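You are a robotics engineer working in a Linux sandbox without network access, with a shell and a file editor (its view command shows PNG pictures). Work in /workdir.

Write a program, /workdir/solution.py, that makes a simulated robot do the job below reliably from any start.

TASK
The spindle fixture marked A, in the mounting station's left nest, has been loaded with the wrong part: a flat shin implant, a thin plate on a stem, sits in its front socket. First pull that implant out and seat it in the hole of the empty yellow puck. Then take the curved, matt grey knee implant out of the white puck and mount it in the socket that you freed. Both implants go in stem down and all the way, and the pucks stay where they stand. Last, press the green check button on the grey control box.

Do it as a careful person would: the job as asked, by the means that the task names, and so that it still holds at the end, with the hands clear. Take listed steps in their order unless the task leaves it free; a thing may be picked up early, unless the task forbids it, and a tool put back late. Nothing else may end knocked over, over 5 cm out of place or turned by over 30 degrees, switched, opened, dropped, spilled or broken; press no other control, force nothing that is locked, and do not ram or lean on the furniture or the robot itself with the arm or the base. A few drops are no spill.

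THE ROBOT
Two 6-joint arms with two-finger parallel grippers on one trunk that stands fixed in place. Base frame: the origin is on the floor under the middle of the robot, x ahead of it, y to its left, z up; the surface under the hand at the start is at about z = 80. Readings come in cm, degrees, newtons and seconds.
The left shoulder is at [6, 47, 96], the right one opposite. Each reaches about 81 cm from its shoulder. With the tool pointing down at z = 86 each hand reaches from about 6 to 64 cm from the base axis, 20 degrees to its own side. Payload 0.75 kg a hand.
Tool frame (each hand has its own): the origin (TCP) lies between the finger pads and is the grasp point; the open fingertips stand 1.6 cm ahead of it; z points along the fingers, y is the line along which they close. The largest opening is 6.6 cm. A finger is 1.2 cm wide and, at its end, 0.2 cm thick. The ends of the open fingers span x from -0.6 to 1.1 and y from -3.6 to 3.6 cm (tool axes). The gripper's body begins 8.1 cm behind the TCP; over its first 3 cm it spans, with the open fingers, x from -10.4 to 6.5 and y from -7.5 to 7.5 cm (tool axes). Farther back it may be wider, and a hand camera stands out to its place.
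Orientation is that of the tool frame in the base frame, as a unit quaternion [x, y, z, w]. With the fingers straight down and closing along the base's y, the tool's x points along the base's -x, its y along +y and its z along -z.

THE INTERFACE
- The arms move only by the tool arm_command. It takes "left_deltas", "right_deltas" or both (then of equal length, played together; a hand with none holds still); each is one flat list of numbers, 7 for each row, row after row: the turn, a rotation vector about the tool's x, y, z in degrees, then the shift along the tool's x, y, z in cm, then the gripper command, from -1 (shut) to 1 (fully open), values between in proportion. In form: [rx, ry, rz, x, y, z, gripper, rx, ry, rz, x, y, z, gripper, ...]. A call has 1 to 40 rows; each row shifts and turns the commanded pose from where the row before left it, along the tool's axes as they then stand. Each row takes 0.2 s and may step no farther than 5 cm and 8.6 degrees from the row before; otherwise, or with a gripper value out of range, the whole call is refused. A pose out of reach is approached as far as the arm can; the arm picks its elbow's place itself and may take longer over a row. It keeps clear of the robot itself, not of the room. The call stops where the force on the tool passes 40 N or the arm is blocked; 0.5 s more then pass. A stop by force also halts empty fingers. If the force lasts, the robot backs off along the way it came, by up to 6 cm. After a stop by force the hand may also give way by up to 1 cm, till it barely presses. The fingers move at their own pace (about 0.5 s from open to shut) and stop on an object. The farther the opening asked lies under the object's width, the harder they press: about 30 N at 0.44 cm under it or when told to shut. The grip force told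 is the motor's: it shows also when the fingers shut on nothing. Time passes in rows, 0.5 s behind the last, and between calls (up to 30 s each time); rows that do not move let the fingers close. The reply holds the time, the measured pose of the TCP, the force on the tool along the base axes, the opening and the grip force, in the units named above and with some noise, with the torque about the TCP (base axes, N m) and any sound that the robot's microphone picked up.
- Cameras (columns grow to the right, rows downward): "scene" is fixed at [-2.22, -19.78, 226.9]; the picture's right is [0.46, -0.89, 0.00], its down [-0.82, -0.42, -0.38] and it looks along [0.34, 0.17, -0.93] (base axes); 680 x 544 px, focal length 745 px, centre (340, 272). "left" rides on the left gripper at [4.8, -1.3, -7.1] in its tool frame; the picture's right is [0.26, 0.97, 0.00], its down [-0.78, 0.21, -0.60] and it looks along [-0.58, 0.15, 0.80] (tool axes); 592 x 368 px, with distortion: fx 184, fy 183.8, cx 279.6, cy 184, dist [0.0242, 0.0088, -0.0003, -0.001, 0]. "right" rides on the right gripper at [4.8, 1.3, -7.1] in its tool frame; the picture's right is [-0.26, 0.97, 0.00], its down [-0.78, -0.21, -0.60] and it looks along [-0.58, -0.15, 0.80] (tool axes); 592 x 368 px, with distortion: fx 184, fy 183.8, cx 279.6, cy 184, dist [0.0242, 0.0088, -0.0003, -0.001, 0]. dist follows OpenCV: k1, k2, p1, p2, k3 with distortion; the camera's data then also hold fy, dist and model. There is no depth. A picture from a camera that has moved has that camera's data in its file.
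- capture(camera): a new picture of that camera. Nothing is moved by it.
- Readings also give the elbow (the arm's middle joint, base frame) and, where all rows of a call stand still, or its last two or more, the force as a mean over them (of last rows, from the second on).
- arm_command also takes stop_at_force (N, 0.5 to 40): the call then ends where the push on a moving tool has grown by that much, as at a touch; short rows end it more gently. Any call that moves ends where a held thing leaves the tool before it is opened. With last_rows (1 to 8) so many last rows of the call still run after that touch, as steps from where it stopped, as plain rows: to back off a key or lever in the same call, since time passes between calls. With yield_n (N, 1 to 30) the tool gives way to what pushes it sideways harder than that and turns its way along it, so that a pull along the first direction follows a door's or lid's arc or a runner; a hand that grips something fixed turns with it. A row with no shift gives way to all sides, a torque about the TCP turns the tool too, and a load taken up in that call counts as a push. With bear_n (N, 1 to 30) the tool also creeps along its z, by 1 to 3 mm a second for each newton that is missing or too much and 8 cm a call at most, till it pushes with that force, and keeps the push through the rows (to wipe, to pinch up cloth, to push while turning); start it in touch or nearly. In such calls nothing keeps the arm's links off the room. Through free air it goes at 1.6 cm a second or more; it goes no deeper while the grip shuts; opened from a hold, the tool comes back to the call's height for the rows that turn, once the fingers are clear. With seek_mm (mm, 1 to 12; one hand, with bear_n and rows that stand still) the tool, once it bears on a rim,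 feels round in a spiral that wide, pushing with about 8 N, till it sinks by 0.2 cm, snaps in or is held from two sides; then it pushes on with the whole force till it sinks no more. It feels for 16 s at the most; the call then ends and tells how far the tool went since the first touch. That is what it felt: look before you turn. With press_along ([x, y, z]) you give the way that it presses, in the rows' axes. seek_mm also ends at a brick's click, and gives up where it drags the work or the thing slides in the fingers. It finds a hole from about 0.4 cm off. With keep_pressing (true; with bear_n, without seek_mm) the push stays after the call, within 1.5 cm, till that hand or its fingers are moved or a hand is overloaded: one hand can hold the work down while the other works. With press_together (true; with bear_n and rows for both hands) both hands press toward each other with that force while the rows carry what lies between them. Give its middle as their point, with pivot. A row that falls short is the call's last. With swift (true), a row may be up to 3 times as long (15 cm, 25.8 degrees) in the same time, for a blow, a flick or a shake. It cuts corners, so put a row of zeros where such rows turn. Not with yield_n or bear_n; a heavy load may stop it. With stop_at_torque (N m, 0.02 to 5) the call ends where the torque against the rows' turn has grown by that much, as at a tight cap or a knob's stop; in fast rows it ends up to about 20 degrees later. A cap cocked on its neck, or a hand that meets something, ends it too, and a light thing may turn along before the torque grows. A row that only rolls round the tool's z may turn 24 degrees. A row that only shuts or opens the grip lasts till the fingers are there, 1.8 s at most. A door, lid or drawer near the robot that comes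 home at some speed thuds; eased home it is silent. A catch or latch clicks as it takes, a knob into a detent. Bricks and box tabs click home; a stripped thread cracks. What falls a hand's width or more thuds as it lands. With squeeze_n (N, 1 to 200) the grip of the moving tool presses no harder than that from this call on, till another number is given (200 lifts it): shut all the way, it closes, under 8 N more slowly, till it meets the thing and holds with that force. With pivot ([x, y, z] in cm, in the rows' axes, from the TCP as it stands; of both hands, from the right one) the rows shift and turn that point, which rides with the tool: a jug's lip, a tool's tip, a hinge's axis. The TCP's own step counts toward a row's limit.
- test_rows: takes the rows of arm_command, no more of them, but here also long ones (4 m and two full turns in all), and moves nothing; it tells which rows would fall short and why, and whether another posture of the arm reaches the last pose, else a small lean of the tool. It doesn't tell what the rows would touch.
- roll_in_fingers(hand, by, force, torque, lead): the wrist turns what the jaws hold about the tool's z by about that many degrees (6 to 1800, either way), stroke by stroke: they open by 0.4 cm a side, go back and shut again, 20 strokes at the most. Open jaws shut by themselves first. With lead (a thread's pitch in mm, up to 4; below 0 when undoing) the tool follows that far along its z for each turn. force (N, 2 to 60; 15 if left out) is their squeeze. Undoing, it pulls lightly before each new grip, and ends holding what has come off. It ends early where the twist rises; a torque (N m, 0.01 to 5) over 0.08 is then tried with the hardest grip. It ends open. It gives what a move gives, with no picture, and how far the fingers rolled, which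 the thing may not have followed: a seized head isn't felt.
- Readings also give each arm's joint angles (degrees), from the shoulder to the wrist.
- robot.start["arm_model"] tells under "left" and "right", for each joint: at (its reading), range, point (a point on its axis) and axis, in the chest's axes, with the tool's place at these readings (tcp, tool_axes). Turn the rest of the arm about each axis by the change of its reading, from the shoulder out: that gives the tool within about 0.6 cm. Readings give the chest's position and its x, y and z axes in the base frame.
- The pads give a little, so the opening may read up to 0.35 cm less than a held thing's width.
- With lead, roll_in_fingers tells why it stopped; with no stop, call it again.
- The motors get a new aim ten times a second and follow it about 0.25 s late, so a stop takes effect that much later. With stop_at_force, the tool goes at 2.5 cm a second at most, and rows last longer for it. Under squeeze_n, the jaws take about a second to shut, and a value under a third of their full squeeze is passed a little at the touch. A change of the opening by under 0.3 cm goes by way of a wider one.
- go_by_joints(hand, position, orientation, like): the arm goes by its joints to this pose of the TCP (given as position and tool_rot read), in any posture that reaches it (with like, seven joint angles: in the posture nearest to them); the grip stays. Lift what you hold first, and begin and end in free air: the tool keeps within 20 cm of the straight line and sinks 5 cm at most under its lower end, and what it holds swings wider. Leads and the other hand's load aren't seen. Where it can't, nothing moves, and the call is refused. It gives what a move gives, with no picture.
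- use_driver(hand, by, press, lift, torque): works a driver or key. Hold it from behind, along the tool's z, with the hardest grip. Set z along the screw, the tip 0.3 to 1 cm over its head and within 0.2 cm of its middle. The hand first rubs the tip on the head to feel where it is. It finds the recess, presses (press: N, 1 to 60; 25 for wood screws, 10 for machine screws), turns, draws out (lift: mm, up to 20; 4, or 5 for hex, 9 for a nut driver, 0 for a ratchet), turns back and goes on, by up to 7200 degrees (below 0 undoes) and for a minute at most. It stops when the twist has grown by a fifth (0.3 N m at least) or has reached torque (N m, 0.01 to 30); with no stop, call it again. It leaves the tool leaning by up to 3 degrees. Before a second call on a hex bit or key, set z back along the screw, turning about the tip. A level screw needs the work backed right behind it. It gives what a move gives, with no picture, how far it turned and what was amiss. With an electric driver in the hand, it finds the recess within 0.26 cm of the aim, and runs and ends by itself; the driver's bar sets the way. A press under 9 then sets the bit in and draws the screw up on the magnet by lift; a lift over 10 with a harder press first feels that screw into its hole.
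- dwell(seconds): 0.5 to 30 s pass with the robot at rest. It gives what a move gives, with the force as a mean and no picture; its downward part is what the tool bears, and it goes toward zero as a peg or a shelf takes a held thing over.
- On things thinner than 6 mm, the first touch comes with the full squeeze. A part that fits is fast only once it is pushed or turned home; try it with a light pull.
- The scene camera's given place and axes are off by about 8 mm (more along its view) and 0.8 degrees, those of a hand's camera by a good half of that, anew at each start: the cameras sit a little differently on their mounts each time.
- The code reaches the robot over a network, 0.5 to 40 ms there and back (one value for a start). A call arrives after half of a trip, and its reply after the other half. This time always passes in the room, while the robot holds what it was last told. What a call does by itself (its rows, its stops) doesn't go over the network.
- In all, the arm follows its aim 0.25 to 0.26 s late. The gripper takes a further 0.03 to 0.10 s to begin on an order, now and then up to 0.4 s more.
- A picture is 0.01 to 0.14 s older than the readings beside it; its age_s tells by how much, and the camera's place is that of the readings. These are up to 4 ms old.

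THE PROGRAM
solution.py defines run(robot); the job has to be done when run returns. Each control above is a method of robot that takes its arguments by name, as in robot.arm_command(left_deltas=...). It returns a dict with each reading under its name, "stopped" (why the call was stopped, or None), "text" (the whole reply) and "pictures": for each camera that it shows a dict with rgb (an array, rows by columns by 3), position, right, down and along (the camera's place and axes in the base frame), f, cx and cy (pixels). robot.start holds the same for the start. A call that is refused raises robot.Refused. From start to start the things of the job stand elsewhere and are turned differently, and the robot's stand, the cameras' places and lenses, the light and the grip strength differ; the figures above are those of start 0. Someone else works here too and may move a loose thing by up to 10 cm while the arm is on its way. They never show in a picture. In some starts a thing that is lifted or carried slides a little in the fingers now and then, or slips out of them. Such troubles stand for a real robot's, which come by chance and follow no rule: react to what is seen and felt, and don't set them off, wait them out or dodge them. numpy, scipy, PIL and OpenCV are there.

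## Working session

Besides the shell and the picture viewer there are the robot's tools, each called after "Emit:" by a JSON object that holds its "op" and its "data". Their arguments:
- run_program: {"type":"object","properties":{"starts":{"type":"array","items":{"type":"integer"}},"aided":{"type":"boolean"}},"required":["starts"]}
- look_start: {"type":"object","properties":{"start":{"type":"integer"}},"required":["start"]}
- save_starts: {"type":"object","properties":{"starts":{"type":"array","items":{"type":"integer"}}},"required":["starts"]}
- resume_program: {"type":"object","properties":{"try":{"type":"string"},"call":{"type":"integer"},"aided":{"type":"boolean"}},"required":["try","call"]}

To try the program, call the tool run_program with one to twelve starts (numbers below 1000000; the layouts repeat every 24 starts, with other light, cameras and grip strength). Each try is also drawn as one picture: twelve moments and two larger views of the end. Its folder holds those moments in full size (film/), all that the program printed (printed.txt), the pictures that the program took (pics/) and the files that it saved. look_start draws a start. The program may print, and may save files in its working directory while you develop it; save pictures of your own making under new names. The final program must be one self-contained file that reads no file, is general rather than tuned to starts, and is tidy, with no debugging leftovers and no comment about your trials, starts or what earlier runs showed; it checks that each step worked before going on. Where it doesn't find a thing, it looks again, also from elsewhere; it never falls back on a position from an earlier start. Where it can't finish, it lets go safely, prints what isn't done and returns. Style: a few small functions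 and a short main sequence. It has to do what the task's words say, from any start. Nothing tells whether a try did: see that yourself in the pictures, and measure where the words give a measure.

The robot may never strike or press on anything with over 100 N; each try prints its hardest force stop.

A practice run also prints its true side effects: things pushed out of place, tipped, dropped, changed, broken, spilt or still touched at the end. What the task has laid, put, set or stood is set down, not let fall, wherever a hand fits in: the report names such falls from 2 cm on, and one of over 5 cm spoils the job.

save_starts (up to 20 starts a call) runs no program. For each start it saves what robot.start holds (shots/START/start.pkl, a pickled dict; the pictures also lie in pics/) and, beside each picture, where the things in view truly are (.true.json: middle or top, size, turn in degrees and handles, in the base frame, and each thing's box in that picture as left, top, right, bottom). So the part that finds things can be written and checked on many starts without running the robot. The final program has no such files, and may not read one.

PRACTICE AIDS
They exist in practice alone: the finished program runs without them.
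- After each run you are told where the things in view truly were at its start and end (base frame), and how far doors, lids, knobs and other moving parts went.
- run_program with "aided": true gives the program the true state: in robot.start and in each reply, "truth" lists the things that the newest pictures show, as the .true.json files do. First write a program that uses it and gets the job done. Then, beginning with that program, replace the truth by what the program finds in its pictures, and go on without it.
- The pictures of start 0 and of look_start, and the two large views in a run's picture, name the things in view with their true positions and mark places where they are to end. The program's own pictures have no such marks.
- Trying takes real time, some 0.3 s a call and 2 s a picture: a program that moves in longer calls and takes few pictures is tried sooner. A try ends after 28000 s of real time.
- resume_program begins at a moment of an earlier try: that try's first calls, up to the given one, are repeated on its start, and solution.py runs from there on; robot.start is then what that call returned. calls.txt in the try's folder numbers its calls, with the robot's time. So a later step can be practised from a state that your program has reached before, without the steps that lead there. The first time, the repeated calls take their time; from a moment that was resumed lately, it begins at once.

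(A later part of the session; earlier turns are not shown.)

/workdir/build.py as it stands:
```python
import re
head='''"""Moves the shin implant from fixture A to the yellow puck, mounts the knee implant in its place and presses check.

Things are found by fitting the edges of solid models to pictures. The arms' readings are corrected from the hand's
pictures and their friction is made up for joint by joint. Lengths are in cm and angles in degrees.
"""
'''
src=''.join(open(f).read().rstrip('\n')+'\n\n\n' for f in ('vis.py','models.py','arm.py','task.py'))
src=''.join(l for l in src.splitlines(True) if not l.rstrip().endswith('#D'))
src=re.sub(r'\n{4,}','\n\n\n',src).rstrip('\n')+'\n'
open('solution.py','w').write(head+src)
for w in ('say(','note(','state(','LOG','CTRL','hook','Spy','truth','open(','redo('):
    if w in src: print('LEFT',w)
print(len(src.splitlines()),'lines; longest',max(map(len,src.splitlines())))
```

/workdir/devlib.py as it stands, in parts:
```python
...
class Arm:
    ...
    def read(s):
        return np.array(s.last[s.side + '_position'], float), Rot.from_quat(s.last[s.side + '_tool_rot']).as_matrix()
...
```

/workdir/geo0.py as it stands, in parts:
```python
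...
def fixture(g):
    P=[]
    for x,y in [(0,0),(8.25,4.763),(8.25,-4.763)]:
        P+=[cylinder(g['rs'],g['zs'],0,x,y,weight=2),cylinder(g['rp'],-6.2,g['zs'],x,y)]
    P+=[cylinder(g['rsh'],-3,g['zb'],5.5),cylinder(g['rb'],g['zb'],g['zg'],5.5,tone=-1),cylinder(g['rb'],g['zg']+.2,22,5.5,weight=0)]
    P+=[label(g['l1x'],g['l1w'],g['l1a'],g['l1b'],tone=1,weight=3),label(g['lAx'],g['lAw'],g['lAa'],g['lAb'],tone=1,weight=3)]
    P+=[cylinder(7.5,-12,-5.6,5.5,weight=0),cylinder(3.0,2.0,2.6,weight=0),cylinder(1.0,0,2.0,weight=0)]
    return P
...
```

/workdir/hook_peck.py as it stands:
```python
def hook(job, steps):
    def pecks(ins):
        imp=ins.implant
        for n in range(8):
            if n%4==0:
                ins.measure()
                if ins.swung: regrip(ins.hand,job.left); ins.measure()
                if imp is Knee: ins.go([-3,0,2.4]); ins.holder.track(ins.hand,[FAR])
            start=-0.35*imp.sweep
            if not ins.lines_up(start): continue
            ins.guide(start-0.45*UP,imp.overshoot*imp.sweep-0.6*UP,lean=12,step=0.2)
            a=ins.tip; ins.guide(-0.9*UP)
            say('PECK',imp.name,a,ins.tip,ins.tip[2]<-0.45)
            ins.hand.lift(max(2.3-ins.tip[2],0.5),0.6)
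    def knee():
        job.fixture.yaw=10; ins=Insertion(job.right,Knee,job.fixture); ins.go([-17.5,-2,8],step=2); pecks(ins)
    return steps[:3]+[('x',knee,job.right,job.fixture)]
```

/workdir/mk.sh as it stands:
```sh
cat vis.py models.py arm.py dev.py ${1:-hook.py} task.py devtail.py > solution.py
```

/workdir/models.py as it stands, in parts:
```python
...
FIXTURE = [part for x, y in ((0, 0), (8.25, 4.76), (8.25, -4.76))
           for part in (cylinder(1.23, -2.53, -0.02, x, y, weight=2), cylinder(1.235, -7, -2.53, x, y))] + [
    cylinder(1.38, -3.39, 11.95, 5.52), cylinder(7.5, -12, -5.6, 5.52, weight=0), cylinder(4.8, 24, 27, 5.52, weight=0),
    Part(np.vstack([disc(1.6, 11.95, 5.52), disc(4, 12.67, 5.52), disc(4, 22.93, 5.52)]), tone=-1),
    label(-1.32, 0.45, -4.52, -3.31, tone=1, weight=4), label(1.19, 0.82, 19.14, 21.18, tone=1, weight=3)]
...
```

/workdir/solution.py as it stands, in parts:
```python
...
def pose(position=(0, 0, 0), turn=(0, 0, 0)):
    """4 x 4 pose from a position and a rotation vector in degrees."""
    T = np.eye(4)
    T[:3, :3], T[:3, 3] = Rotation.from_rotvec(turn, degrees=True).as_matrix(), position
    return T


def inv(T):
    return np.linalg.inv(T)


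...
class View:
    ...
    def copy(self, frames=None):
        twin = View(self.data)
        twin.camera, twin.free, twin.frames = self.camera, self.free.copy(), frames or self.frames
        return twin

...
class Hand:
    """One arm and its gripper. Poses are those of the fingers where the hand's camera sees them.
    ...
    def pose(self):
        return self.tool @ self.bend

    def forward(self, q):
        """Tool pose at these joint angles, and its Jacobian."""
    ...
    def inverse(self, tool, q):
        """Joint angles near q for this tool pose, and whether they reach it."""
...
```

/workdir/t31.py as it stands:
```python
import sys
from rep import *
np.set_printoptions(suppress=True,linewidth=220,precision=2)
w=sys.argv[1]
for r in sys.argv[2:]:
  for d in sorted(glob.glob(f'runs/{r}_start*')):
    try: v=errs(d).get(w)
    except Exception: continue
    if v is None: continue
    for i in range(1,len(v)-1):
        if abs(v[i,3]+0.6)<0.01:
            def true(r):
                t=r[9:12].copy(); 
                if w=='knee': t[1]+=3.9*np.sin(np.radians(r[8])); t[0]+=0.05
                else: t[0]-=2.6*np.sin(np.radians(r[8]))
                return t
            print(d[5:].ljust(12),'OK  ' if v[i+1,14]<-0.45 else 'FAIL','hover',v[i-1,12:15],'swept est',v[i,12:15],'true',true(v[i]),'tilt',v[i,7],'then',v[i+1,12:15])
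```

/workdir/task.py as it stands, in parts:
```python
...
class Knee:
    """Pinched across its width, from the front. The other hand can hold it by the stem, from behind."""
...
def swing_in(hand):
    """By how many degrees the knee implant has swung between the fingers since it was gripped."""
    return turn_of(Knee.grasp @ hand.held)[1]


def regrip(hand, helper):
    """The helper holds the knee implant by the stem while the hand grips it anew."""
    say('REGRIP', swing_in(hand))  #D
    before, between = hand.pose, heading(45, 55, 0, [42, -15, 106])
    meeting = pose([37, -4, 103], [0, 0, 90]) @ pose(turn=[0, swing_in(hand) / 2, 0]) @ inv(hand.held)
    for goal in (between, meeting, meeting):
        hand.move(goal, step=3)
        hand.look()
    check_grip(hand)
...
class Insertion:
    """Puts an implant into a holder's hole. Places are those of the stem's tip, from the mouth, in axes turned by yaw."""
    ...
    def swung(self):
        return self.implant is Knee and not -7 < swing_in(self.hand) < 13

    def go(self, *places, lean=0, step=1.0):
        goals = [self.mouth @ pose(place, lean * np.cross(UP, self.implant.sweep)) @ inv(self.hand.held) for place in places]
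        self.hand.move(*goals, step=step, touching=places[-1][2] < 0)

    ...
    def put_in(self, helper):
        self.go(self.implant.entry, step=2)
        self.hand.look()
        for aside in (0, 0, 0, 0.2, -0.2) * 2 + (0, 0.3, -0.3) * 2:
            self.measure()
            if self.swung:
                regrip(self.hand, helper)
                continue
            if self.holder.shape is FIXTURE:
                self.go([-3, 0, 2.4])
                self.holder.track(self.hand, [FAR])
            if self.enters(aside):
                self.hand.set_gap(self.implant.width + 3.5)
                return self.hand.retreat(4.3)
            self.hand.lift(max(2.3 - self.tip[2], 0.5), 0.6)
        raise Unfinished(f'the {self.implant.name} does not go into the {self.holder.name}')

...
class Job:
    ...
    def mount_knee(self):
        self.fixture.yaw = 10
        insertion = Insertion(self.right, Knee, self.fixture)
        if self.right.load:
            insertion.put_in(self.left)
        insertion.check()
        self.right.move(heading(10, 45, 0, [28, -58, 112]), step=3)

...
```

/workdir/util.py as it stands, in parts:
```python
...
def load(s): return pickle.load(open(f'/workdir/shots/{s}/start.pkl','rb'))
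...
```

```bash
cd /workdir && python t31.py knee 041; python rep.py 041; for d in runs/041_start*; do echo $d; grep "^put" $d/dev.txt | grep "gap [56]" | sed -E 's/.*F \[([^]]*)\].*q \[([^]]*)\].*/\1 | \2/' | python -c "
import sys,numpy as np
r=np.array([[float(x) for x in l.replace('|','').split()] for l in sys.stdin])
print('  maxF',np.linalg.norm(r[:,:3],axis=1).max().round(),'elbow',r[:,5].min(),r[:,5].max(),'wrist',r[:,7].min(),r[:,7].max())"; grep MEASURE $d/dev.txt | grep knee | cut -c1-120; done
```

```text
041_start35  FAIL hover [0.08 0.41 0.14] swept est [-0.08  0.1  -0.64] true [ 0.03  0.12 -0.8 ] tilt 12.0 then [-0.03 -0.07 -0.38]
041_start35  FAIL hover [-0.01  0.46  0.21] swept est [-0.12  0.09 -0.38] true [-0.09  0.06 -0.5 ] tilt 13.0 then [-0.12 -0.11  0.09]
041_start35  FAIL hover [-0.02  0.34  0.53] swept est [-0.18  0.08 -0.55] true [-0.09  0.06 -0.7 ] tilt 13.0 then [-0.04 -0.16  0.04]
041_start35  FAIL hover [0.08 0.34 0.62] swept est [-0.2   0.06 -0.55] true [-0.09  0.05 -0.7 ] tilt 13.0 then [-0.02  0.03 -0.04]
041_start35  OK   hover [0.12 0.41 0.28] swept est [-0.07  0.07 -0.62] true [-0.09  0.06 -0.8 ] tilt 13.0 then [ 0.1   0.02 -0.69]
041_start35  FAIL hover [0.03 0.5  0.08] swept est [-0.12  0.06 -0.35] true [-0.11 -0.03 -0.5 ] tilt 13.0 then [-0.16 -0.21  0.05]
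041_start35  FAIL hover [-0.04  0.39  0.32] swept est [-0.12  0.02 -0.42] true [-0.09  0.05 -0.5 ] tilt 13.0 then [-0.16 -0.07  0.17]
041_start35  FAIL hover [0.04 0.32 0.4 ] swept est [-0.2   0.08 -0.44] true [-0.09  0.07 -0.6 ] tilt 13.0 then [-0.12  0.03  0.03]
041_start36  OK   hover [0.   0.4  0.66] swept est [-0.03  0.06 -0.44] true [ 0.01  0.05 -0.7 ] tilt 13.0 then [ 0.07  0.08 -0.81]
041_start36  FAIL hover [-0.08  0.27  0.46] swept est [-0.06  0.03 -0.2 ] true [-0.09  0.06 -0.4 ] tilt 13.0 then [-0.08 -0.07 -0.41]
041_start36  OK   hover [-0.    0.38  1.12] swept est [-0.04  0.08 -0.53] true [ 0.01  0.07 -0.7 ] tilt 13.0 then [ 0.15 -0.05 -0.62]
041_start36  OK   hover [-0.05  0.2   0.79] swept est [ 0.04  0.05 -0.4 ] true [ 0.01  0.05 -0.6 ] tilt 13.0 then [ 0.17 -0.05 -0.59]
041_start36  OK   hover [-0.04  0.37  0.48] swept est [-0.08  0.1  -0.53] true [ 0.01  0.06 -0.7 ] tilt 13.0 then [ 0.06  0.06 -0.85]
041_start36  FAIL hover [-0.03  0.51  0.59] swept est [-0.26  0.08  0.25] true [-0.2   0.01  0.  ] tilt 13.0 then [-0.07  0.12  0.13]
041_start36  OK   hover [0.   0.29 1.  ] swept est [-0.17  0.07 -0.44] true [-0.09  0.06 -0.6 ] tilt 13.0 then [-0.14  0.09 -0.75]
041_start36  OK   hover [-0.    0.2   0.88] swept est [-0.23  0.08 -0.45] true [-0.09  0.05 -0.6 ] tilt 12.0 then [-0.09  0.1  -0.7 ]
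041_start38  OK   hover [0.03 0.39 0.66] swept est [-0.03  0.11 -0.67] true [ 0.03  0.15 -0.9 ] tilt 13.0 then [ 0.04  0.04 -0.83]
041_start38  OK   hover [0.06 0.24 0.22] swept est [-0.13  0.07 -0.42] true [ 0.01  0.04 -0.6 ] tilt 13.0 then [-0.09  0.1  -0.47]
041_start38  FAIL hover [0.05 0.38 0.55] swept est [-0.06  0.   -0.28] true [-0.01 -0.05 -0.5 ] tilt 13.0 then [-0.16  0.01 -0.31]
041_start38  OK   hover [0.09 0.35 0.65] swept est [-0.11  0.09 -0.41] true [ 0.01  0.07 -0.6 ] tilt 13.0 then [-0.23  0.04 -0.49]
041_start38  OK   hover [0.06 0.26 0.76] swept est [-0.04  0.11 -0.35] true [ 0.01  0.04 -0.6 ] tilt 12.0 then [-0.06  0.03 -1.07]
041_start38  OK   hover [0.04 0.35 0.24] swept est [-0.05  0.11 -0.51] true [ 0.01  0.05 -0.7 ] tilt 13.0 then [-0.15  0.03 -0.49]
041_start38  OK   hover [0.13 0.29 0.36] swept est [-0.11  0.07 -0.41] true [-0.01 -0.05 -0.6 ] tilt 13.0 then [-0.19  0.08 -0.63]
041_start38  OK   hover [0.14 0.35 0.41] swept est [-0.15  0.08 -0.39] true [-0.09  0.06 -0.6 ] tilt 12.0 then [-0.11  0.07 -0.45]
041_start42  OK   hover [0.16 0.37 0.99] swept est [-0.08 -0.05 -0.23] true [-0.01 -0.05 -0.3 ] tilt 14.0 then [ 0.06  0.04 -0.92]
041_start42  OK   hover [-0.04  0.36  0.52] swept est [ 0.04  0.1  -0.95] true [ 0.03  0.12 -1.1 ] tilt 13.0 then [-0.02 -0.05 -0.68]
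041_start42  FAIL hover [0.07 0.47 0.74] swept est [-0.21 -0.   -0.25] true [-0.2  -0.03 -0.4 ] tilt 13.0 then [-0.16 -0.2   0.05]
041_start42  OK   hover [0.08 0.44 0.78] swept est [-0.07  0.1  -0.8 ] true [ 0.03  0.13 -1.  ] tilt 13.0 then [ 0.09 -0.03 -0.65]
041_start42  FAIL hover [-0.06  0.43  0.76] swept est [-0.2  -0.02 -0.49] true [-0.11 -0.04 -0.6 ] tilt 13.0 then [-0.02 -0.04 -0.21]
041_start42  FAIL hover [0.06 0.27 0.54] swept est [-0.27 -0.01 -0.28] true [-0.2  -0.02 -0.4 ] tilt 13.0 then [-0.26 -0.07  0.1 ]
041_start42  OK   hover [0.06 0.35 0.86] swept est [-0.06  0.14 -0.88] true [ 0.01  0.04 -1.1 ] tilt 13.0 then [-0.03 -0.06 -0.51]
041_start45  OK   hover [0.06 0.32 0.66] swept est [-0.02  0.05 -0.83] true [ 0.01  0.04 -1.  ] tilt 13.0 then [-0.02  0.04 -0.97]
041_start45  OK   hover [0.04 0.25 0.54] swept est [-0.07 -0.04 -0.2 ] true [-0.11 -0.03 -0.4 ] tilt 13.0 then [-0.11 -0.08 -0.54]
041_start45  FAIL hover [-0.    0.47  0.75] swept est [ 0.03 -0.01  0.15] true [-0.29  0.1   0.  ] tilt 12.0 then [-0.08 -0.08  0.03]
041_start45  FAIL hover [-0.06  0.2   1.19] swept est [ 0.04 -0.15  0.1 ] true [-0.22 -0.11  0.  ] tilt 12.0 then [ 0.08 -0.15 -0.06]
041_start45  OK   hover [0.09 0.33 0.75] swept est [ 0.   -0.02 -0.58] true [ 0.01  0.03 -0.8 ] tilt 13.0 then [ 0.12  0.02 -1.03]
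041_start45  OK   hover [0.08 0.36 0.16] swept est [-0.15 -0.06 -0.05] true [-0.11 -0.04 -0.2 ] tilt 13.0 then [-0.1  -0.07 -0.45]
041_start45  FAIL hover [0.04 0.41 0.64] swept est [-0.11 -0.59  0.23] true [-0.51 -0.58  0.  ] tilt 12.0 then [-0.04 -0.25  0.14]
041_start45  FAIL hover [-0.03  0.33  0.95] swept est [-0.02  0.19  0.22] true [-0.37  0.22  0.  ] tilt 12.0 then [-0.   -0.1   0.13]
041_start46  OK   hover [0.07 0.29 0.06] swept est [-0.03  0.08 -0.76] true [ 0.03  0.14 -0.9 ] tilt 13.0 then [-0.06  0.   -0.73]
041_start46  FAIL hover [-0.01  0.39  0.32] swept est [-0.05 -0.   -0.24] true [-0.01 -0.05 -0.4 ] tilt 13.0 then [-0.07 -0.02 -0.35]
041_start46  FAIL hover [0.08 0.34 0.5 ] swept est [-0.05  0.01 -0.24] true [-0.01 -0.05 -0.4 ] tilt 13.0 then [-0.14  0.05 -0.12]
041_start46  FAIL hover [0.01 0.2  0.66] swept est [-0.08  0.02 -0.36] true [-0.01 -0.04 -0.5 ] tilt 13.0 then [-0.13  0.1  -0.15]
041_start46  OK   hover [-0.03  0.3   0.44] swept est [-0.05  0.11 -0.67] true [ 0.01  0.03 -0.9 ] tilt 12.0 then [-0.   -0.04 -1.05]
041_start46  FAIL hover [-0.    0.32  0.2 ] swept est [-0.01  0.01 -0.38] true [-0.01 -0.05 -0.5 ] tilt 13.0 then [-0.07 -0.06 -0.23]
041_start46  FAIL hover [0.06 0.27 0.53] swept est [-0.1   0.02 -0.4 ] true [-0.01 -0.05 -0.6 ] tilt 13.0 then [-0.21 -0.03 -0.17]
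041_start46  FAIL hover [-0.04  0.32  0.32] swept est [-0.03 -0.01 -0.22] true [-0.01 -0.06 -0.4 ] tilt 13.0 then [ 0.01 -0.03 -0.05]
041_start35 pecks [1, 8] t 251.2 []
      shin 1 bias [0.11 0.03 0.05] sd [0. 0. 0.] tilt 11.0
      knee 9 bias [0.   0.03 0.07] sd [0.05 0.05 0.05] tilt 12.0
041_start36 pecks [1, 8] t 267.2 []
      shin 2 bias [ 0.08  0.   -0.  ] sd [0.03 0.01 0.03] tilt 11.0
      knee 9 bias [0.03 0.02 0.11] sd [0.05 0.03 0.02] tilt 13.0
041_start38 pecks [1, 8] t 264.0 []
      shin 2 bias [ 0.12  0.1  -0.04] sd [0.01 0.03 0.01] tilt 11.0
      knee 8 bias [0.01 0.04 0.09] sd [0.04 0.04 0.04] tilt 12.0
041_start42 pecks [1, 7] t 265.0 ['   !! 46 arm_command ["right hand out of reach, approached as far as the arm can: row 3 (row 3: the ', 'SLID knee implant [-0.47  0.03 -0.1 ] [-0.4  6.4  1.9] 0.69', 'SLID knee implant [0.09 0.01 0.13] [ 0.9  6.1 -0.9] 0.74', 'SLID knee implant [-0.24  0.01 -0.38] [ 0.6 -0.8  0.5] 0.76', 'SLID knee implant [0.04 0.02 0.  ] [-0.1 -3.3  1. ] 0.78']
      shin 1 bias [ 0.25  0.24 -0.06] sd [0. 0. 0.] tilt 10.0
      knee 14 bias [0.04 0.03 0.09] sd [0.02 0.04 0.04] tilt 14.0
041_start45 pecks [1, 8] t 256.0 ['SLID knee implant [ 0.35 -0.03  0.05] [ 1.3  0.7 -1.3] 0.71', 'SLID knee implant [ 0.3  -0.01  0.01] [ 1.3  0.1 -1.3] 0.69']
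      shin 1 bias [ 0.27  0.07 -0.03] sd [0. 0. 0.] tilt 12.0
      knee 8 bias [ 0.21 -0.05  0.07] sd [0.16 0.03 0.04] tilt 12.0
041_start46 pecks [1, 8] t 261.4 ['SLID knee implant [ 0.02 -0.04 -0.01] [-0.3  3.   1.3] 0.8']
      shin 2 bias [ 0.13  0.14 -0.02] sd [0.03 0.01 0.02] tilt 12.0
      knee 9 bias [0.01 0.   0.09] sd [0.03 0.03 0.04] tilt 12.0
runs/041_start35
  maxF 37.0 elbow 49.0 60.0 wrist 23.0 36.0
MEASURE knee implant [-0.1   0.04  0.02] [ 0.  -0.4 -0.6] tip [-0.05  0.02  0.04] 0.86 5.61
MEASURE knee implant [-0.08 -0.02 -0.01] [ 0.1 -3.2  0.5] tip [0.25 0.01 0.12] 0.88 5.61
runs/041_start36
  maxF 25.0 elbow 73.0 78.0 wrist 9.0 17.0
MEASURE knee implant [ 0.02 -0.    0.02] [0.1 3.5 0.9] tip [-0.34  0.04 -0.1 ] 0.84 5.62
MEASURE knee implant [-0.02  0.01  0.06] [0.4 4.4 0.2] tip [-0.49  0.07 -0.09] 0.83 5.62
runs/041_start38
  maxF 38.0 elbow 49.0 57.0 wrist 20.0 29.0
MEASURE knee implant [-0.05  0.02 -0.  ] [-0.3 -0.7 -0.8] tip [ 0.02 -0.04  0.02] 0.81 5.62
MEASURE knee implant [-0.04  0.03 -0.  ] [-0.2 -2.8 -1. ] tip [ 0.25 -0.03  0.11] 0.79 5.62
runs/041_start42
  maxF 30.0 elbow 58.0 69.0 wrist 22.0 29.0
MEASURE knee implant [ 0.3  -0.03  0.04] [-0.1  1.5  0.1] tip [ 0.15 -0.04 -0.02] 0.8 5.62
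MEASURE knee implant [-0.06  0.    0.07] [ 0.6 10.8  1.3] tip [-1.21  0.11 -0.22] 0.82 5.62
runs/041_start45
  maxF 26.0 elbow 74.0 82.0 wrist 6.0 18.0
MEASURE knee implant [0.09 0.05 0.07] [0.3 3.4 0.4] tip [-0.27  0.1  -0.05] 0.83 5.68
MEASURE knee implant [0.05 0.03 0.12] [0.5 0.7 1.8] tip [-0.02  0.15  0.1 ] 0.83 5.64
runs/041_start46
  maxF 33.0 elbow 51.0 59.0 wrist 17.0 25.0
MEASURE knee implant [-0.05 -0.01  0.02] [0.4 1.9 0.5] tip [-0.26  0.05 -0.05] 0.88 5.63
MEASURE knee implant [-0.07  0.    0.03] [ 0.5  0.6 -0.2] tip [-0.13  0.05  0.01] 0.87 5.63
```

```bash
cd /workdir && cp task_v40.py task.py && sed -i "s/t\[1\]+=3.9\*np.sin/t[1]-=3.9*np.sin/" t31.py && python build.py && sed -n 78,104p runs/040_start38/dev.txt | cut -c1-230; cat > t34.py <<'E'
import pickle, solution as S
from solution import *
class R: start=pickle.load(open('shots/0/start.pkl','rb'))
h=Hand(R,'right')
def worst(q):
    T,J=h.forward(q); J=J.copy(); J[:3]/=np.radians(1)*100
    A=np.linalg.inv(J.T)[:3]; tau=np.array([.5,2.0,1.0,.1,.1,.1])
    return max(np.linalg.norm(A@(tau*s)) for s in product((1,-1),repeat=6))
for sock in ((74.5,-24),(69.5,-24),(69.5,-14)):
  print(sock)
  for yaw in (5,10,15,20,25,30):
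    for L in (12,9):
        row=[]
        for swing in (-7,-3,0,13):
            held=inv(Knee.grasp)@Knee.pinch@pose(turn=[0,swing,0])@inv(Knee.pinch)
            out=[]
            for z,lean in ((1.5,L),(0.6,L),(2.3,0)):
                g=pose([*sock,105.6],[0,0,yaw])@pose([0,0,z],[-lean,0,0])@inv(held)
                q,ok=h.inverse(g,np.array([28,38,50,-35,35,30.]))
                out.append(f"{q[2]:.0f}/{q[4]:.0f}/{worst(q):.0f}{'' if ok else '!'}")
            row.append(' '.join(out))
        print('  yaw',yaw,'lean',L,' | '.join(row))
E
python t34.py
```

```text
958 lines; longest 153
MEASURE knee implant [-0.48  0.03 -0.12] [-0.8 -4.2  0.2] tip [-0.05 -0.03  0.05] 0.81 5.56
  fit 52 knee implant [ 68.7  -29.91 109.18] [-0.5 -3.6 10.1] 0.81
  fit 53 fixture [ 74.89 -23.41 105.59] [-0.1 -0.4  0.3] 0.7
  fit 54 fixture [ 74.77 -23.37 105.43] [0.  0.  0.1] 0.72
put [ 0.   -0.35  1.5 ] tip [ 0.13 -0.34  1.28] [-12.2   0.2   0.1] # 124 t 194.6 [ 73.3 -22.9 112.1]  F [-32 -17 -14] gap 5.56 q [ 25  42  36 -30  42  16]
   !! 125 arm_command ['stopped in row 5 (right hand): the force on the tool passed its limit at 40 N (the readings are from after the stop); the commanded pose is now the measured one']
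   !! 126 arm_command ['stopped in row 3 (right hand): the force on the tool passed its limit at 40 N (the readings are from after the stop); the commanded pose is now the measured one']
   !! 127 arm_command ['stopped in row 3 (right hand): the force on the tool passed its limit at 40 N (the readings are from after the stop); the commanded pose is now the measured one']
LOST the right arm is blocked
   !! 129 arm_command ['stopped in row 4 (right hand): the force on the tool passed its limit at 40 N (the readings are from after the stop); the commanded pose is now the measured one']
   !! 130 arm_command ['stopped in row 4 (right hand): the force on the tool passed its limit at 40 N (the readings are from after the stop); the commanded pose is now the measured one']
spot fixture [ 73.4  -23.22 105.6 ] 0.71
MEASURE knee implant [-0.46  0.01 -0.12] [-0.7 -3.7  1.3] tip [-0.08 -0.01  0.03] 0.82 5.56
  fit 61 knee implant [ 67.41 -29.27 109.53] [ 0.2  0.6 10.7] 0.82
  fit 62 fixture [ 74.8  -23.42 105.52] [-0.1 -0.   0.2] 0.71
  fit 63 fixture [ 74.81 -23.4  105.42] [ 0. -0. -0.] 0.72
put [ 0.   -0.35  1.5 ] tip [ 0.2  -0.3   1.61] [-12.   -0.1   0.1] # 147 t 234.0 [ 73.3 -22.8 112.4]  F [-32 -17 -14] gap 5.56 q [ 25  43  36 -32  41  18]
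   !! 148 arm_command ['stopped in row 6 (right hand): the force on the tool passed its limit at 40 N (the readings are from after the stop); the commanded pose is now the measured one']
   !! 149 arm_command ['stopped in row 6 (right hand): the force on the tool passed its limit at 40 N (the readings are from after the stop); the commanded pose is now the measured one']
   !! 150 arm_command ['stopped in row 6 (right hand): the force on the tool passed its limit at 40 N (the readings are from after the stop); the commanded pose is now the measured one']
LOST the right arm is blocked
   !! 152 arm_command ['stopped in row 5 (right hand): the force on the tool passed its limit at 40 N (the readings are from after the stop); the commanded pose is now the measured one']
   !! 153 arm_command ['stopped in row 5 (right hand): the force on the tool passed its limit at 40 N (the readings are from after the stop); the commanded pose is now the measured one']
spot fixture [ 73.22 -23.17 105.83] 0.7
MEASURE knee implant [-0.44  0.02 -0.1 ] [-0.7 -4.   1.1] tip [-0.03 -0.01  0.06] 0.82 5.56
  fit 70 knee implant [ 67.26 -29.41 110.04] [-0.2 -0.2  9.6] 0.82
  fit 71 fixture [ 74.78 -23.47 105.5 ] [-0.1  0.1  0.1] 0.73
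(74.5, -24)
  yaw 5 lean 12 30/50/43 34/48/36 34/45/35 | 39/42/29 42/40/26 42/38/26 | 45/36/25 47/35/23 47/33/23 | 59/22/18 61/22/18 60/19/18
  yaw 5 lean 9 32/48/39 35/46/33 34/45/35 | 41/40/28 43/39/25 42/38/26 | 46/35/24 48/34/23 47/33/23 | 60/22/18 61/21/18 60/19/18
  yaw 10 lean 12 37/44/32 40/42/28 38/42/30 | 45/36/25 47/34/23 45/34/24 | 49/31/22 51/29/21 50/28/22 | 62/15/18 64/15/18 62/12/19
  yaw 10 lean 9 38/43/30 41/41/27 38/42/30 | 45/35/24 48/33/23 45/34/24 | 50/30/22 52/28/21 50/28/22 | 63/15/18 64/15/18 62/12/19
  yaw 15 lean 12 41/39/27 44/37/25 40/40/28 | 48/31/22 50/30/21 47/31/23 | 52/26/20 54/24/20 51/25/20 | 64/8/20 66/8/19 63/5/23
  yaw 15 lean 9 41/39/27 44/37/25 40/40/28 | 48/31/22 50/29/21 47/31/23 | 52/25/20 54/24/20 51/25/20 | 64/8/20 66/8/20 63/5/23
  yaw 20 lean 12 44/36/25 46/34/23 40/39/28 | 50/28/21 52/27/20 47/31/22 | 54/23/19 56/21/19 51/25/20 | 65/1/50 67/2/29 64/3/27
  yaw 20 lean 9 43/37/25 46/35/23 40/39/28 | 50/29/21 52/27/20 47/31/22 | 54/23/19 55/21/19 51/25/20 | 65/0/97 66/-1/29 64/3/27
  yaw 25 lean 12 45/35/24 47/33/22 39/41/29 | 51/27/20 53/26/19 46/32/23 | 54/22/19 56/20/18 50/27/21 | 65/6/22 67/-6/21 63/9/20
  yaw 25 lean 9 44/36/24 46/34/23 39/41/29 | 50/28/21 52/26/20 46/32/23 | 54/23/19 56/21/19 50/27/21 | 65/7/21 66/7/20 63/9/20
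  yaw 30 lean 12 45/36/24 47/34/22 36/44/32 | 50/29/21 53/27/20 44/36/25 | 54/24/20 56/22/19 48/31/22 | 65/13/18 66/13/18 61/16/18
  yaw 30 lean 9 43/37/25 46/35/23 36/44/32 | 49/30/21 51/28/20 44/36/25 | 53/25/20 55/24/19 48/31/22 | 64/14/18 65/14/18 61/16/18
(69.5, -24)
  yaw 5 lean 12 57/42/18 59/41/18 59/37/17 | 62/36/17 64/35/16 64/32/16 | 65/33/16 67/32/16 67/28/16 | 76/25/14 77/25/14 77/22/14
  yaw 5 lean 9 58/41/18 60/39/17 59/37/17 | 63/35/17 64/34/16 64/32/16 | 66/31/16 68/31/16 67/28/16 | 76/24/14 78/25/14 77/22/14
  yaw 10 lean 12 60/37/17 62/35/17 61/33/17 | 65/31/16 67/29/16 66/27/16 | 68/27/15 70/26/15 69/23/15 | 79/18/14 80/19/14 79/15/14
  yaw 10 lean 9 61/35/17 63/34/16 61/33/17 | 66/29/16 67/28/16 66/27/16 | 69/25/15 70/24/15 69/23/15 | 79/18/14 80/18/14 79/15/14
  yaw 15 lean 12 63/32/16 65/31/16 63/31/16 | 68/26/15 69/24/15 67/24/15 | 71/21/15 72/20/15 70/19/15 | 80/12/14 81/13/14 80/8/16
  yaw 15 lean 9 63/31/16 65/30/16 63/31/16 | 68/25/15 69/23/15 67/24/15 | 71/20/15 72/19/15 70/19/15 | 80/11/15 81/12/14 80/8/16
  yaw 20 lean 12 65/29/16 67/27/15 63/30/16 | 69/22/15 71/20/15 67/23/15 | 72/17/15 73/15/15 70/17/14 | 81/7/15 82/8/14 80/-4/14
  yaw 20 lean 9 65/28/16 66/27/15 63/30/16 | 69/21/15 71/20/15 67/23/15 | 72/16/15 73/15/14 70/17/14 | 81/7/15 82/8/14 80/-4/14
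  yaw 25 lean 12 66/27/15 68/25/15 63/31/16 | 70/20/14 72/18/14 67/24/15 | 73/15/14 74/13/14 70/19/15 | 82/-7/15 83/-9/14 80/-9/16
  yaw 25 lean 9 65/27/15 67/26/15 63/31/16 | 70/20/15 71/19/14 67/24/15 | 72/15/14 74/14/14 70/19/15 | 81/-8/15 82/-9/14 80/-9/16
  yaw 30 lean 12 66/27/15 68/25/15 61/33/17 | 70/21/15 72/19/15 66/27/16 | 73/16/15 74/15/14 69/23/15 | 81/-13/14 82/-14/14 79/15/14
  yaw 30 lean 9 65/28/16 67/27/15 61/33/17 | 69/22/15 71/20/15 66/27/16 | 72/18/15 73/16/15 69/23/15 | 81/-13/14 82/-14/14 79/15/14
(69.5, -14)
  yaw 5 lean 12 13/63/382! 18/60/116 29/53/46 | 30/53/43 34/51/36 38/46/30 | 37/47/31 40/46/28 43/42/26 | 54/35/20 56/35/19 57/32/19
  yaw 5 lean 9 16/61/174 25/57/59 29/53/46 | 33/51/37 36/49/32 38/46/30 | 39/46/29 42/44/27 43/42/26 | 55/34/19 57/34/19 57/32/19
  yaw 10 lean 12 29/53/45 33/51/37 36/47/32 | 39/45/29 42/44/27 44/40/25 | 45/40/25 47/39/23 48/36/23 | 59/28/18 61/28/18 61/25/18
  yaw 10 lean 9 32/51/39 35/49/33 36/47/32 | 41/44/27 43/42/25 44/40/25 | 46/39/24 48/38/23 48/36/23 | 60/27/18 61/27/17 61/25/18
  yaw 15 lean 12 37/46/31 40/44/28 40/42/28 | 45/39/24 47/37/23 47/35/23 | 50/34/22 52/33/21 51/30/21 | 63/21/17 64/21/17 64/18/18
  yaw 15 lean 9 39/45/29 42/43/27 40/42/28 | 46/38/24 48/36/22 47/35/23 | 51/33/21 53/31/20 51/30/21 | 63/20/17 65/20/17 64/18/18
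  yaw 20 lean 12 43/41/26 45/39/24 43/39/25 | 49/33/22 51/32/21 50/31/21 | 53/28/20 55/27/19 54/26/20 | 66/14/18 67/14/17 65/11/18
  yaw 20 lean 9 43/40/25 46/38/24 43/39/25 | 50/33/21 52/31/20 50/31/21 | 54/27/20 56/26/19 54/26/20 | 66/13/18 67/13/17 65/11/18
  yaw 25 lean 12 46/37/23 48/35/22 44/38/24 | 52/29/20 54/28/19 51/29/21 | 56/24/19 58/22/18 55/24/19 | 67/7/20 69/7/19 66/4/26
  yaw 25 lean 9 46/37/23 48/35/22 44/38/24 | 52/29/20 54/27/19 51/29/21 | 56/23/19 58/22/18 55/24/19 | 67/6/21 69/6/20 66/4/26
  yaw 30 lean 12 48/34/22 50/32/21 44/38/24 | 54/27/19 56/25/19 51/29/21 | 57/21/18 59/19/17 55/24/19 | 68/-1/31 69/-3/18 66/4/25
  yaw 30 lean 9 47/35/22 50/33/21 44/38/24 | 53/27/19 55/25/19 51/29/21 | 57/21/18 59/20/17 55/24/19 | 68/-1/38 69/-3/22 66/4/25
```

```bash
cd /workdir && cat hook_swing.py; grep -h "MEASURE knee" runs/03[3-9]_start*/dev.txt runs/040_start*/dev.txt | sed -E 's/.*\] \[ *([-0-9.]+) +([-0-9.]+) +([-0-9.]+) *\] tip.*/\2/' | sort -n | tr '\n' ' '
```

```text
def hook(job, steps):
    """induce a swing after the knee is lifted; push home once"""
    k=int(abs(job.yellow.pose[1,3])*100)%5
    def swing():
        r=job.right; p=(20,0,45,10,125)[k]; before=r.pose
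        r.move(heading(10,p,0,[44,-20,104]))
        job.robot.arm_command(**r.rows([r.aim]*3),squeeze_n=8 if p<100 else 5); r.read(job.robot.arm_command(**r.rows([r.aim]*3),squeeze_n=200))
        say('INDUCED',p); r.move(before)
    return steps[:3]+[('swing',swing,job.right,job.white)]+steps[3:]
-4.5 -4.2 -4. -3.7 -0.8 -0.8 -0.7 -0.7 -0.7 -0.6 -0.6 -0.6 -0.6 -0.6 -0.5 -0.5 -0.5 -0.5 -0.5 -0.4 -0.4 -0.4 -0.4 -0.4 -0.1 -0.1 -0.1 -0. 0.1 0.1 0.1 0.7 1. 1.7 2.1 2.3 2.4 3.6 3.7 3.9 4.3 5.1 5.2 5.5 5.8 6. 6.3 7.3 7.3 8.8 9.6 10.2 10.2 13.8 14. 15. 17.6 21.1 34.7 59.9 
```

View /workdir/runs/040_start38/film.png

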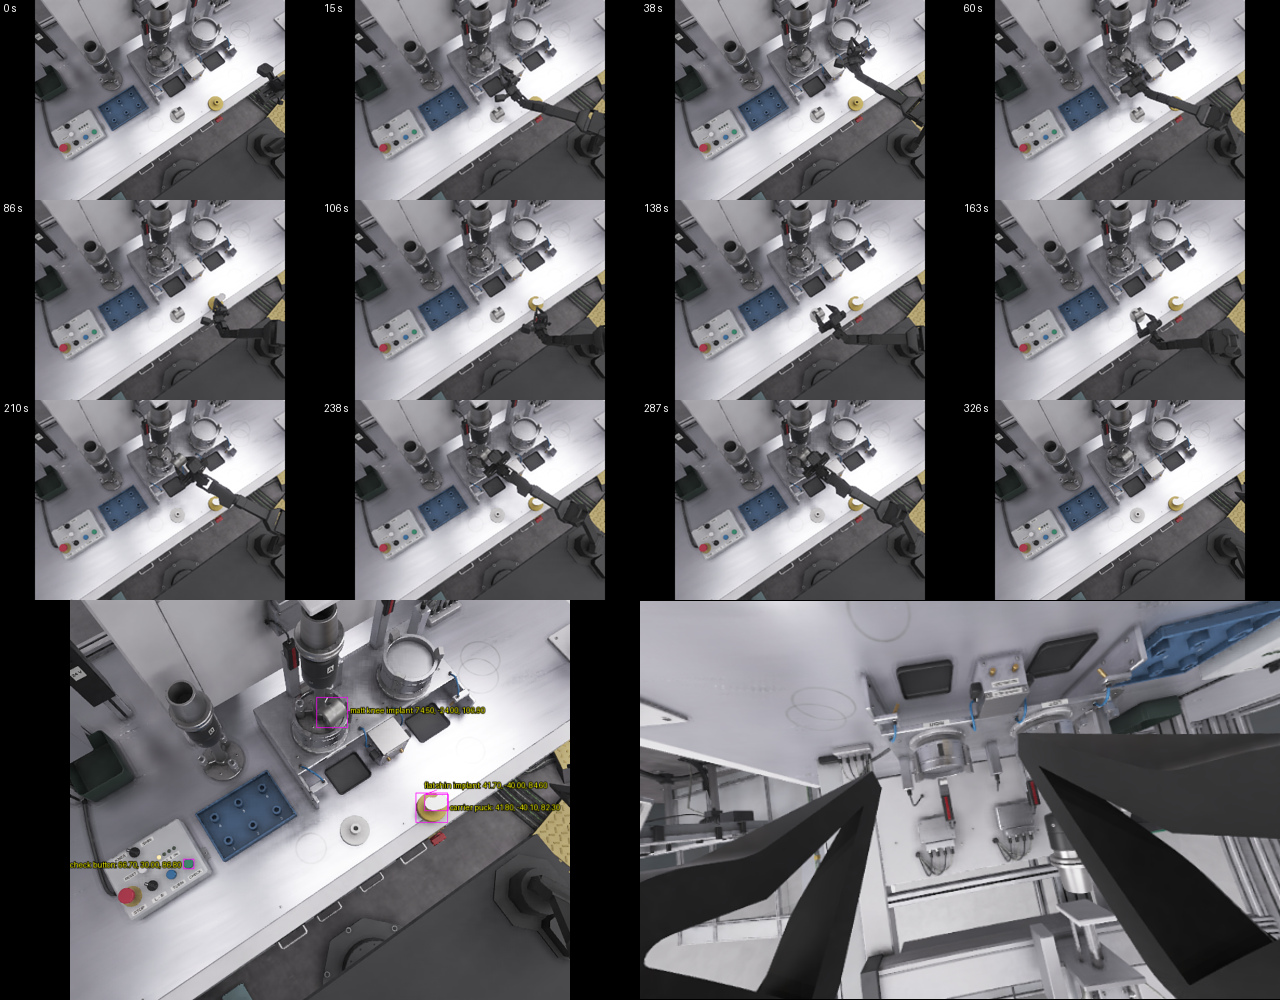

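```bash
cd /workdir && python - <<'E'
s=open('task.py').read()
s=s.replace("""            if self.holder.shape is FIXTURE:
                self.go([-3, 0, 2.4])
""","""            if self.holder.shape is FIXTURE:
                self.holder.yaw = easy_yaw(self.hand)
                self.go([-3, 0, 2.4])
""")
s=s.replace('''def regrip(hand, helper):''','''def easy_yaw(hand):
    """The direction from which the knee implant reaches the fixture with neither elbow nor wrist nearly straight."""
    return 14 - swing_in(hand) / 2


def regrip(hand, helper):''')
s=s.replace("not -7 < swing_in(self.hand) < 13","not -6 < swing_in(self.hand) < 13")
s=s.replace("""        self.fixture.yaw = 10
        insertion = Insertion(self.right, Knee, self.fixture)
        if self.right.load:
            insertion""","""        insertion = Insertion(self.right, Knee, self.fixture)
        if self.right.load:
            self.fixture.yaw = 10
            insertion""")
open('task.py','w').write(s)
s=open('hook_peck.py').read()
s=s.replace("if imp is Knee: ins.go","if imp is Knee: ins.holder.yaw=easy_yaw(ins.hand); ins.go")
open('hook_peck.py','w').write(s)
E
sh mk.sh hook_peck.py
```

```text
(no output)
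```

Emit:
{"op": "run_program", "data": {"starts": [38,35,45,46], "aided": true}}

```text
start 38: the program ran to its end; ended at 288 s after 168 calls; force stops 0; side effects: casting is still touched; picture: runs/042_start38/film.png
truly, at the start (base frame, cm): flat shin implant middle [74.4, -24.0, 105.6], turned -90.0 degrees; yellow puck socket top [41.9, -40.0, 82.0], turned -118.0 degrees; matt knee implant middle [49.0, -16.0, 85.9], turned -90.0 degrees; check button middle [66.7, 30.0, 86.8], slid to -0.0 (shut 0.0, open 0.5); carrier puck middle [41.9, -40.0, 82.3], turned -118.0 degrees
truly, at the end (base frame, cm): flat shin implant middle [42.0, -40.1, 84.6], turned -122.0 degrees; matt knee implant middle [74.6, -24.0, 111.4], turned -76.0 degrees; check button middle [66.7, 30.0, 86.8], slid to -0.0 (shut 0.0, open 0.5); spindle fixture middle [80.0, -24.0, 119.0], turned -90.0 degrees; left turning nest middle [80.0, -24.0, 95.9], turned to -0.1 degrees (shut 0.0, open 360.0); catch tray middle [65.5, -25.0, 80.7], turned -90.0 degrees; right turning nest middle [80.0, -56.0, 95.9], turned to 0.0 degrees (shut 0.0, open 360.0); spindle fixture middle [91.5, 6.0, 101.0], turned -70.0 degrees; hold-down plate middle [80.2, -24.0, 152.3], slid to -0.0 (shut 0.0, open 8.0); carrier puck middle [49.0, -16.0, 82.3], turned -90.0 degrees
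truly, parts that move: check button slides from 0 (shut) to 5 (open) mm: -0 at the start, -0 to -0 on the way, -0 at the end; left turning nest turns from 0 (shut) to 360 (open) degrees: -0 at the start, -0.1 to -0 on the way, -0.1 at the end; right turning nest turns from 0 (shut) to 360 (open) degrees: 0 at the start, 0 to 0 on the way, 0 at the end; middle table drawer slides from 0 (shut) to 380 (open) mm: 0 at the start, 0 to 0 on the way, 0 at the end; hold-down plate slides from 0 (shut) to 80 (open) mm: -0 at the start, -0 to -0 on the way, -0 at the end; main switch turns from 0 (shut) to 90 (open) degrees: 90 at the start, 90 to 90 on the way, 90 at the end; left table drawer slides from 0 (shut) to 380 (open) mm: 0 at the start, 0 to 0 on the way, 0 at the end

start 35: the program ran to its end; ended at 276 s after 162 calls; force stops 0; side effects: casting is still touched; picture: runs/042_start35/film.png
truly, at the start (base frame, cm): flat shin implant middle [69.4, -14.0, 105.6], turned -90.0 degrees; yellow puck socket top [41.5, -29.9, 82.0], turned 54.0 degrees; matt knee implant middle [44.0, -6.0, 85.9], turned -90.0 degrees; check button middle [61.7, 40.0, 86.8], slid to -0.0 (shut 0.0, open 0.5); carrier puck middle [41.5, -29.9, 82.3], turned 54.0 degrees; turn button middle [61.7, 45.5, 86.8], slid to -0.0 (shut 0.0, open 0.5); nest selector switch middle [62.0, 51.5, 87.1], turned to -40.0 degrees (shut -40.0, open 40.0); emergency stop button middle [62.7, 57.8, 88.7], slid to 0.0 (shut 0.0, open 0.9)
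truly, at the end (base frame, cm): matt knee implant middle [69.7, -13.9, 111.8], turned -78.0 degrees; check button middle [61.7, 40.0, 86.8], slid to -0.0 (shut 0.0, open 0.5); spindle fixture middle [75.0, -14.0, 119.0], turned -90.0 degrees; left turning nest middle [75.0, -14.0, 95.9], turned to -0.2 degrees (shut 0.0, open 360.0); catch tray middle [60.5, -15.0, 80.7], turned -90.0 degrees; right turning nest middle [75.0, -46.0, 95.9], turned to 0.0 degrees (shut 0.0, open 360.0); spindle fixture middle [86.5, 16.0, 101.0], turned -70.0 degrees; hold-down plate middle [75.2, -14.0, 152.3], slid to -0.0 (shut 0.0, open 8.0); carrier puck middle [44.0, -6.0, 82.3], turned -90.0 degrees; turn button middle [61.7, 45.5, 86.8], slid to -0.0 (shut 0.0, open 0.5); nest selector switch middle [62.0, 51.5, 87.1], turned to -40.0 degrees (shut -40.0, open 40.0); emergency stop button middle [62.7, 57.8, 88.7], slid to 0.0 (shut 0.0, open 0.9); carrier puck middle [41.6, -30.1, 82.3], turned 54.0 degrees
truly, parts that move: check button slides from 0 (shut) to 5 (open) mm: -0 at the start, -0 to -0 on the way, -0 at the end; turn button slides from 0 (shut) to 5 (open) mm: -0 at the start, -0 to -0 on the way, -0 at the end; nest selector switch turns from -40 (shut) to 40 (open) degrees: -40 at the start, -40 to -40 on the way, -40 at the end; emergency stop button slides from 0 (shut) to 9 (open) mm: 0 at the start, 0 to 0 on the way, 0 at the end; left turning nest turns from 0 (shut) to 360 (open) degrees: -0 at the start, -0.2 to -0 on the way, -0.2 at the end; right turning nest turns from 0 (shut) to 360 (open) degrees: 0 at the start, 0 to 0 on the way, 0 at the end; middle table drawer slides from 0 (shut) to 380 (open) mm: 0 at the start, 0 to 0 on the way, 0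 at the end; hold-down plate slides from 0 (shut) to 80 (open) mm: -0 at the start, -0 to -0 on the way, -0 at the end

start 45: the program ran to its end; ended at 277 s after 160 calls; force stops 0; side effects: casting is still touched; picture: runs/042_start45/film.png
truly, at the start (base frame, cm): flat shin implant middle [69.4, -24.0, 105.6], turned -90.0 degrees; yellow puck socket top [42.9, -28.9, 82.0], turned -139.0 degrees; matt knee implant middle [44.0, -16.0, 85.9], turned -90.0 degrees; check button middle [61.7, 30.0, 86.8], slid to -0.0 (shut 0.0, open 0.5); carrier puck middle [42.9, -28.9, 82.3], turned -139.0 degrees; emergency stop button middle [62.7, 47.8, 88.7], slid to 0.0 (shut 0.0, open 0.9); nest selector switch middle [62.0, 41.5, 87.1], turned to -40.0 degrees (shut -40.0, open 40.0); turn button middle [61.7, 35.5, 86.8], slid to -0.0 (shut 0.0, open 0.5)
truly, at the end (base frame, cm): flat shin implant middle [43.0, -28.8, 84.6], turned -95.0 degrees; matt knee implant middle [69.6, -23.8, 111.0], turned -79.0 degrees; check button middle [61.7, 30.0, 86.8], slid to -0.0 (shut 0.0, open 0.5); spindle fixture middle [75.0, -24.0, 119.0], turned -90.0 degrees; left turning nest middle [75.0, -24.0, 95.9], turned to -0.2 degrees (shut 0.0, open 360.0); catch tray middle [60.5, -25.0, 80.7], turned -90.0 degrees; spindle fixture middle [86.5, 6.0, 101.0], turned -70.0 degrees; right turning nest middle [75.0, -56.0, 95.9], turned to 0.0 degrees (shut 0.0, open 360.0); hold-down plate middle [75.2, -24.0, 152.3], slid to -0.0 (shut 0.0, open 8.0); carrier puck middle [44.0, -16.0, 82.3], turned -90.0 degrees; carrier puck middle [43.1, -28.9, 82.3], turned -139.0 degrees; emergency stop button middle [62.7, 47.8, 88.7], slid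 to 0.0 (shut 0.0, open 0.9); nest selector switch middle [62.0, 41.5, 87.1], turned to -40.0 degrees (shut -40.0, open 40.0); turn button middle [61.7, 35.5, 86.8], slid to -0.0 (shut 0.0, open 0.5)
truly, parts that move: check button slides from 0 (shut) to 5 (open) mm: -0 at the start, -0 to -0 on the way, -0 at the end; emergency stop button slides from 0 (shut) to 9 (open) mm: 0 at the start, 0 to 0 on the way, 0 at the end; nest selector switch turns from -40 (shut) to 40 (open) degrees: -40 at the start, -40 to -40 on the way, -40 at the end; turn button slides from 0 (shut) to 5 (open) mm: -0 at the start, -0 to -0 on the way, -0 at the end; left turning nest turns from 0 (shut) to 360 (open) degrees: -0 at the start, -0.2 to -0 on the way, -0.2 at the end; right turning nest turns from 0 (shut) to 360 (open) degrees: 0 at the start, 0 to 0 on the way, 0 at the end; middle table drawer slides from 0 (shut) to 380 (open) mm: 0 at the start, 0 to 0 on the way, 0 at the end; hold-down plate slides from 0 (shut) to 80 (open) mm: -0 at the start, -0 to -0 on the way, -0 at the end

start 46: the program ran to its end; ended at 279 s after 162 calls; force stops 0; side effects: casting is still touched; picture: runs/042_start46/film.png
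truly, at the start (base frame, cm): flat shin implant middle [74.4, -24.0, 105.6], turned -90.0 degrees; yellow puck socket top [47.0, -40.5, 82.0], turned -165.0 degrees; matt knee implant middle [49.0, -16.0, 85.9], turned -90.0 degrees; fixture A socket 1 top [74.5, -24.0, 103.0], turned -90.0 degrees; check button middle [66.7, 30.0, 86.8], slid to -0.0 (shut 0.0, open 0.5); carrier puck middle [47.0, -40.5, 82.3], turned -165.0 degrees
truly, at the end (base frame, cm): flat shin implant middle [47.0, -40.6, 84.6], turned -117.0 degrees; matt knee implant middle [74.6, -24.0, 112.0], turned -77.0 degrees; check button middle [66.7, 30.0, 86.8], slid to -0.0 (shut 0.0, open 0.5); spindle fixture middle [80.0, -24.0, 119.0], turned -90.0 degrees; left turning nest middle [80.0, -24.0, 95.9], turned to -0.1 degrees (shut 0.0, open 360.0); catch tray middle [65.5, -25.0, 80.7], turned -90.0 degrees; right turning nest middle [80.0, -56.0, 95.9], turned to 0.0 degrees (shut 0.0, open 360.0); spindle fixture middle [91.5, 6.0, 101.0], turned -70.0 degrees; carrier puck middle [49.0, -16.0, 82.3], turned -90.0 degrees; carrier puck middle [47.2, -40.7, 82.3], turned -165.0 degrees
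truly, parts that move: check button slides from 0 (shut) to 5 (open) mm: -0 at the start, -0 to -0 on the way, -0 at the end; left turning nest turns from 0 (shut) to 360 (open) degrees: -0 at the start, -0.1 to -0 on the way, -0.1 at the end; right turning nest turns from 0 (shut) to 360 (open) degrees: 0 at the start, 0 to 0 on the way, 0 at the end; middle table drawer slides from 0 (shut) to 380 (open) mm: 0 at the start, 0 to 0 on the way, 0 at the end; hold-down plate slides from 0 (shut) to 80 (open) mm: -0 at the start, -0 to -0 on the way, -0 at the end; main switch turns from 0 (shut) to 90 (open) degrees: 90 at the start, 90 to 90 on the way, 90 at the end; left table drawer slides from 0 (shut) to 380 (open) mm: 0 at the start, 0 to 0 on the way, 0 at the end
```

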